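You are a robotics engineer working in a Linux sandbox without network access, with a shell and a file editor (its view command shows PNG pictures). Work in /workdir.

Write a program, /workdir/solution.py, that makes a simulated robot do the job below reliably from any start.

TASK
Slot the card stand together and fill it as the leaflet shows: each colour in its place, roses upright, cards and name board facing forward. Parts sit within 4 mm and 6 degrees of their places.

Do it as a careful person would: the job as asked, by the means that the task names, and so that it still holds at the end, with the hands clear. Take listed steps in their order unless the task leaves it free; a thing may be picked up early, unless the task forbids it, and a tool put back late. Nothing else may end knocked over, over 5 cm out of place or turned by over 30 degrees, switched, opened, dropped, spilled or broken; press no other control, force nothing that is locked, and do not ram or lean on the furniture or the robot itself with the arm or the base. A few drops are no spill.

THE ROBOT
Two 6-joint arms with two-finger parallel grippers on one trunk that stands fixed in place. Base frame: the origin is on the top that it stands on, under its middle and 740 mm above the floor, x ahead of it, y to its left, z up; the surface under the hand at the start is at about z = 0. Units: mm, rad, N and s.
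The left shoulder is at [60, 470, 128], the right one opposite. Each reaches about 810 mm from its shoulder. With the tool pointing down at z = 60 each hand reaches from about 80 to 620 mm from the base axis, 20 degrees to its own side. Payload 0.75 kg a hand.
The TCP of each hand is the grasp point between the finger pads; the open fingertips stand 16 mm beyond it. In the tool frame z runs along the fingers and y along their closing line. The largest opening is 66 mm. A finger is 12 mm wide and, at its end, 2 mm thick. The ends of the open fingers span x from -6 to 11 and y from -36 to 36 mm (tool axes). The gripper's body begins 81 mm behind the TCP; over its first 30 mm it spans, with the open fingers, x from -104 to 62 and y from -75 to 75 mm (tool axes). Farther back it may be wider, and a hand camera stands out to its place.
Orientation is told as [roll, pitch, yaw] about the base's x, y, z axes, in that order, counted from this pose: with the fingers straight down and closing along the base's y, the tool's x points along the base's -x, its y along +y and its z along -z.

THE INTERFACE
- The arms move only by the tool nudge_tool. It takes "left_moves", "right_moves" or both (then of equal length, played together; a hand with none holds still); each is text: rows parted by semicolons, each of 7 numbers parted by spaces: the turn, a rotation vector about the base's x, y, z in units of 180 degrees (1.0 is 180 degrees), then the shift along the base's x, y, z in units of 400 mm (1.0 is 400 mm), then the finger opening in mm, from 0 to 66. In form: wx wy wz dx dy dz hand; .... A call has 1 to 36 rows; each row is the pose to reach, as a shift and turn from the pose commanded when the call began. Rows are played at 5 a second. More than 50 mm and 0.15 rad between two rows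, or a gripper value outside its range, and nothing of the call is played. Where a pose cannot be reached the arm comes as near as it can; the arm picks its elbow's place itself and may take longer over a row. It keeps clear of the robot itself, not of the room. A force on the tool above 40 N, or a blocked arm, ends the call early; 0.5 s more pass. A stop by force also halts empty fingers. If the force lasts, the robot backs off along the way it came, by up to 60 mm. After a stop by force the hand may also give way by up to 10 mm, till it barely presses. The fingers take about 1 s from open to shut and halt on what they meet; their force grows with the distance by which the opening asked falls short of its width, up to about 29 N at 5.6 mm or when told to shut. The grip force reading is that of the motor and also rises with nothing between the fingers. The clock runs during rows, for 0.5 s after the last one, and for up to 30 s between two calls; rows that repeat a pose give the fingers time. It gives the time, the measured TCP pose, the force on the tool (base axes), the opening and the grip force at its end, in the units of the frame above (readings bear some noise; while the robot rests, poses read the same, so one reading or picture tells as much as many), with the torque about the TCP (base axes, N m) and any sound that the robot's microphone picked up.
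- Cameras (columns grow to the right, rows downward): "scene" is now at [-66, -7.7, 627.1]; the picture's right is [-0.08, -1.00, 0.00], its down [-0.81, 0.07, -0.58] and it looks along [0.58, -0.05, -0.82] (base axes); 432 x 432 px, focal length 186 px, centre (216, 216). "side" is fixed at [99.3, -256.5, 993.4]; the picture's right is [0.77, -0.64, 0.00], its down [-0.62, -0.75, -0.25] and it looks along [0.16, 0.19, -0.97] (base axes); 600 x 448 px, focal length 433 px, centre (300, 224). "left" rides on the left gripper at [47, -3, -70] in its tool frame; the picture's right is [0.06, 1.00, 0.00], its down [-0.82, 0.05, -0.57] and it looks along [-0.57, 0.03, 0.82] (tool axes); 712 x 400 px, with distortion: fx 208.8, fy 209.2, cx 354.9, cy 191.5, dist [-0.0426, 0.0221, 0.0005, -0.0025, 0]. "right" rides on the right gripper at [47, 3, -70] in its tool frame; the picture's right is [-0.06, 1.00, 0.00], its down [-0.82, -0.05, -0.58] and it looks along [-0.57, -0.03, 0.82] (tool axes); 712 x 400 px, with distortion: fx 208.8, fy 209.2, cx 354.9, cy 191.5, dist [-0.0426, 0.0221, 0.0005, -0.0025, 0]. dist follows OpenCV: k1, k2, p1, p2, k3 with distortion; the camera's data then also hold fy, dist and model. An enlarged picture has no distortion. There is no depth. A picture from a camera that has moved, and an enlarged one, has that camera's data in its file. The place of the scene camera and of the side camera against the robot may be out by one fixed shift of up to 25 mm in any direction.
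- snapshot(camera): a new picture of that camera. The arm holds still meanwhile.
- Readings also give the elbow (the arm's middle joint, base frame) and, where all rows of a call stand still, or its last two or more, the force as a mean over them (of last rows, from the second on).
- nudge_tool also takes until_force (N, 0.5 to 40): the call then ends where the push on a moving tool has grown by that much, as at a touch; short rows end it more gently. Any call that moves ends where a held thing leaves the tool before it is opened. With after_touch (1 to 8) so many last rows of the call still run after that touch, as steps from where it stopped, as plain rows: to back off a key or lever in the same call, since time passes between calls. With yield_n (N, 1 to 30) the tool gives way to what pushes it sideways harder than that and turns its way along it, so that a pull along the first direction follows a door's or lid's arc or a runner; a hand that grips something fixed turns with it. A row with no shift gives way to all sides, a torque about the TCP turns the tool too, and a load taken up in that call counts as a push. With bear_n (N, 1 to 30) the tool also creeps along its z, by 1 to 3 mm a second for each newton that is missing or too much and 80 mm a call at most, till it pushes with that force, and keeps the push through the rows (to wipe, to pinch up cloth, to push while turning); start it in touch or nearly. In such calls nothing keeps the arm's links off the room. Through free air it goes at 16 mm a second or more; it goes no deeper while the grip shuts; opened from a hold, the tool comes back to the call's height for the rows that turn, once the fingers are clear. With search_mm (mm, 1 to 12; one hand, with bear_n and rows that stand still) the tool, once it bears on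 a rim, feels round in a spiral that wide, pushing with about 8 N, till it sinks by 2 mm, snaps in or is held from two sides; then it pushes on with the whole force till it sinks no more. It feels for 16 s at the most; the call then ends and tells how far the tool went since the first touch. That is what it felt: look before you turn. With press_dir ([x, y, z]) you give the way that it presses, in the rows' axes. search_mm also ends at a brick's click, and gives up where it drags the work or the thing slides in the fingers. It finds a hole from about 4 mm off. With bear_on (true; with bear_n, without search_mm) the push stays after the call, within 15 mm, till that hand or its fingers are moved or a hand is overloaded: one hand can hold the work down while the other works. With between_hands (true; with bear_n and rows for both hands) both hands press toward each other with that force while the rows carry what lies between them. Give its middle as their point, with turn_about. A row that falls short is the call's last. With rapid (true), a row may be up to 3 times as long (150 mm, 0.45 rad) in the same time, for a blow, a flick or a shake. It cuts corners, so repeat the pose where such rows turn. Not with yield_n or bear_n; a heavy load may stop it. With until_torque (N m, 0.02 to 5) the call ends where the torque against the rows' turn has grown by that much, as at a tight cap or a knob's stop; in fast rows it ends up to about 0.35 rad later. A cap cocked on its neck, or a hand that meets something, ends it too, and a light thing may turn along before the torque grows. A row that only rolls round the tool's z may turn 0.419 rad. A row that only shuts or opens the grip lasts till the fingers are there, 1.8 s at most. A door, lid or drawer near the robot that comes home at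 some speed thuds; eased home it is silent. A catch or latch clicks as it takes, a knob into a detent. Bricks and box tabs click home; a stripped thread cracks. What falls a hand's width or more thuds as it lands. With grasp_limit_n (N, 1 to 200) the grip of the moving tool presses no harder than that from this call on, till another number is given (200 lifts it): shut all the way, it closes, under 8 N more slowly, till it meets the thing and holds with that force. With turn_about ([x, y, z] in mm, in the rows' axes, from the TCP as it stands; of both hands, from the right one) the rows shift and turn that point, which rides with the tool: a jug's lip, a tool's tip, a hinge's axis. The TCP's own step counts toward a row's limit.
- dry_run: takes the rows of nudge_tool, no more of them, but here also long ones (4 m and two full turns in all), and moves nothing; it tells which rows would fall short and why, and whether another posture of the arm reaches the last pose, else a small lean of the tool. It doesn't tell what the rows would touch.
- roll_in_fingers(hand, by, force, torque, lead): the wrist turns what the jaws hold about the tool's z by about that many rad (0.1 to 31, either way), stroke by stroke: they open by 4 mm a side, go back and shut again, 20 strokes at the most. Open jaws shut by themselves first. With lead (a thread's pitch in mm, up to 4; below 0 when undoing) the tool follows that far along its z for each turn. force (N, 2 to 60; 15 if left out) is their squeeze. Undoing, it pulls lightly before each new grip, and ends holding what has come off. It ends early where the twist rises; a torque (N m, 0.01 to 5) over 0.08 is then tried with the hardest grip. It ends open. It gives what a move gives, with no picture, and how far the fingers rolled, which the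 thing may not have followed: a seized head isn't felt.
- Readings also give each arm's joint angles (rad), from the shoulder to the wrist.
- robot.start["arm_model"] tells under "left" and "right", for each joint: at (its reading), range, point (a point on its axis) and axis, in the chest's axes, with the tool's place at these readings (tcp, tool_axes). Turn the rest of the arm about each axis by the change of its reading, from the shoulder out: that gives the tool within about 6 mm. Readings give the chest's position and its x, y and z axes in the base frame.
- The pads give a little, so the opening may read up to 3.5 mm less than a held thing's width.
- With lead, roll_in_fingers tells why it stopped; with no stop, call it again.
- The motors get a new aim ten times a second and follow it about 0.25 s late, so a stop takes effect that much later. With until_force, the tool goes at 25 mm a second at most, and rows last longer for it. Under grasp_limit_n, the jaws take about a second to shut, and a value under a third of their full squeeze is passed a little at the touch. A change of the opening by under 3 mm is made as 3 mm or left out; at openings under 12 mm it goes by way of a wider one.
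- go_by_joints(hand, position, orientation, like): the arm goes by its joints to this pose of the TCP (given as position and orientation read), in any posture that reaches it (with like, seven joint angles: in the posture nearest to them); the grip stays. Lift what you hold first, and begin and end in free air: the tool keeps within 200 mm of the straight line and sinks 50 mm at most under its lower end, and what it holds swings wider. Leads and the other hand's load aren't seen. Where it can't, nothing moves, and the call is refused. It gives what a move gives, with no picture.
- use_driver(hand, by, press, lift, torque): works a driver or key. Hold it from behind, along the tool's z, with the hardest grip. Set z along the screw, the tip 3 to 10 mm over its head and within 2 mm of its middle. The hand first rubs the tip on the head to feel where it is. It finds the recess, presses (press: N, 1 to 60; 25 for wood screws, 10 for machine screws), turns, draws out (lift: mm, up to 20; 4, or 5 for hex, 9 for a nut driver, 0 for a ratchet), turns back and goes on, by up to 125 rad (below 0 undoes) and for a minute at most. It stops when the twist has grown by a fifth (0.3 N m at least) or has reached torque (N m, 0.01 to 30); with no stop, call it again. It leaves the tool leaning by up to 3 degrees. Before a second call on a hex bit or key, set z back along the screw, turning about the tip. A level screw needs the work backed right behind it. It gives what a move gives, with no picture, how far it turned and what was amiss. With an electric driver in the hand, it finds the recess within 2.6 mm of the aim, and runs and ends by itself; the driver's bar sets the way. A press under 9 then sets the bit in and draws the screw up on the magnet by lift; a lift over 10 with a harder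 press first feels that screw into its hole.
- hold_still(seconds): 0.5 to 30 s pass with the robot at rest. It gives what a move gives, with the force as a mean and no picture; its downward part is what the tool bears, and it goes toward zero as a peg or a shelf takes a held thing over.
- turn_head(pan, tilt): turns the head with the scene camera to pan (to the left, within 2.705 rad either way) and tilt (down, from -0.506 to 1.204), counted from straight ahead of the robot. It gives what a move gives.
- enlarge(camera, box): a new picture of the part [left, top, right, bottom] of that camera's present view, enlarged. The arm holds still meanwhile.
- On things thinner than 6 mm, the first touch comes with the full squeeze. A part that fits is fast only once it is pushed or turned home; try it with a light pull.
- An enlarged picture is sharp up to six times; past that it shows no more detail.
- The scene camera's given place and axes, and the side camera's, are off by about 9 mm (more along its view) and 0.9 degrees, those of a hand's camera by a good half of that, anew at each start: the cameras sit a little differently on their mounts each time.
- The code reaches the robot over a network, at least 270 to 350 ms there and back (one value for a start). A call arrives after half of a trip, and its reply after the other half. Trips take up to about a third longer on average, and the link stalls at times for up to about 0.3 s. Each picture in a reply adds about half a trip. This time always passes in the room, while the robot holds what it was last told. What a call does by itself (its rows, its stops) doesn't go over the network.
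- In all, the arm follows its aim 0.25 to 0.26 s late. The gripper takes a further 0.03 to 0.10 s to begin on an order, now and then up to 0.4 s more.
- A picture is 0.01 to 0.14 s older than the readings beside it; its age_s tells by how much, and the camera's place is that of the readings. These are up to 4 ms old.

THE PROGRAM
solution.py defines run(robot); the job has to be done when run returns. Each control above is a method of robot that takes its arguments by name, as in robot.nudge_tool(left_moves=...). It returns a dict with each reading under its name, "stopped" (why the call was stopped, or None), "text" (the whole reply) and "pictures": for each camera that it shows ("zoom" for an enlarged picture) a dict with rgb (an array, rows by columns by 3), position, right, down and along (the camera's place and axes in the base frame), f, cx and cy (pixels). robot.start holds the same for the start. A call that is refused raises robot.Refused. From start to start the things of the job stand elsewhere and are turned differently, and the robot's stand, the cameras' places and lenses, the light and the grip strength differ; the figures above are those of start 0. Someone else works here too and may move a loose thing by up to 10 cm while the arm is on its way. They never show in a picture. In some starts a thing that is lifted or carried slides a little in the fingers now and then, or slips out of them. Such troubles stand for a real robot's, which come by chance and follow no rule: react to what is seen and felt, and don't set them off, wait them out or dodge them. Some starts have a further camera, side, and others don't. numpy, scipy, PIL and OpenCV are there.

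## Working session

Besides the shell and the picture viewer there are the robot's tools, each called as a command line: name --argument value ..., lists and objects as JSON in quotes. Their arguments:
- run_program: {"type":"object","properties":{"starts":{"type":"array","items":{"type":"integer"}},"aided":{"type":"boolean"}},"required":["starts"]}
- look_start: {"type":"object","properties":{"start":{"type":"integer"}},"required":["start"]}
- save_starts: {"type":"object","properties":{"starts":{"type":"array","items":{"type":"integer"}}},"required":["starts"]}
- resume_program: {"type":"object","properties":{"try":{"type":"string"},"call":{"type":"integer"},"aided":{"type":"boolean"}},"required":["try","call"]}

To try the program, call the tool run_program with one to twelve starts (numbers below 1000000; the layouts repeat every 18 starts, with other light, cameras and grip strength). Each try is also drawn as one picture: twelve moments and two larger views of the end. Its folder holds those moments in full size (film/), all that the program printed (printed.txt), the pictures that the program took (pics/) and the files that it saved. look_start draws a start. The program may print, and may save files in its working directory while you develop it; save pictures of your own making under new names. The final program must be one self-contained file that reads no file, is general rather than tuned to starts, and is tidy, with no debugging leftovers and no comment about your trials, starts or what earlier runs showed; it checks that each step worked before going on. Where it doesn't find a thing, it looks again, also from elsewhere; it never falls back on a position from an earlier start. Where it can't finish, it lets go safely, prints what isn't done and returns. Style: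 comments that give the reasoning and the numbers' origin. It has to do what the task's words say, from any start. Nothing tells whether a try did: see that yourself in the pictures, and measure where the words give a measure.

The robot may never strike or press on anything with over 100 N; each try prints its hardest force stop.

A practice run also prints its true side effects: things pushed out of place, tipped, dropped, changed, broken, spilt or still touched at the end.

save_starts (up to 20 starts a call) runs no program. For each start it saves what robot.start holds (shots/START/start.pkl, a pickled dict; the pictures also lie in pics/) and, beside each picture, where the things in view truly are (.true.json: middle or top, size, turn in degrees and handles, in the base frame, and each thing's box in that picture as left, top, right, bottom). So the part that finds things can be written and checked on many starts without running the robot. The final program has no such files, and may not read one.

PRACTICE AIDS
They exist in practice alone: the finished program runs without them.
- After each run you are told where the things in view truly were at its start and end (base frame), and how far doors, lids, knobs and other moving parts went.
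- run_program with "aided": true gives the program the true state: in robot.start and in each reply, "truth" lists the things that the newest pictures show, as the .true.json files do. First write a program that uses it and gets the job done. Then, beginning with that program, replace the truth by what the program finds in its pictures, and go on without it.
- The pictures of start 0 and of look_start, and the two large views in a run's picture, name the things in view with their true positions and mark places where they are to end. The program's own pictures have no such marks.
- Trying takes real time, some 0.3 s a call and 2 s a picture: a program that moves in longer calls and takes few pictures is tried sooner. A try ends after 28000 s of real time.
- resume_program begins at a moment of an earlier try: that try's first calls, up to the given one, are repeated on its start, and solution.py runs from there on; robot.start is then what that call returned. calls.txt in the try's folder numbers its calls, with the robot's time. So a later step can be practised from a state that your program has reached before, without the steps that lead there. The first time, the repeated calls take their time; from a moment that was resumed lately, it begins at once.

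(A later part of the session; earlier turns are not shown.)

View /tmp/v.png

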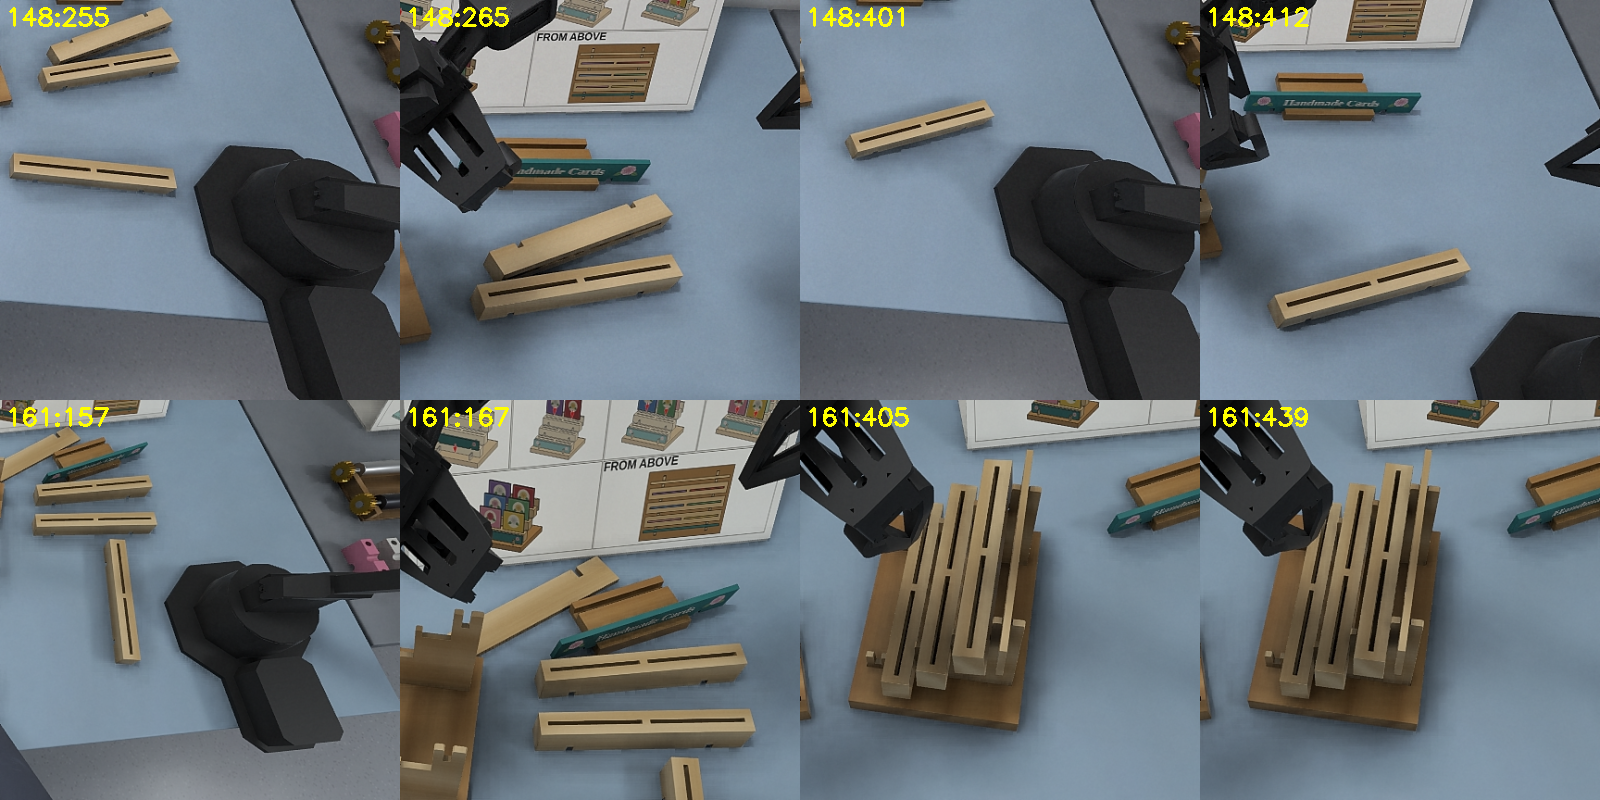

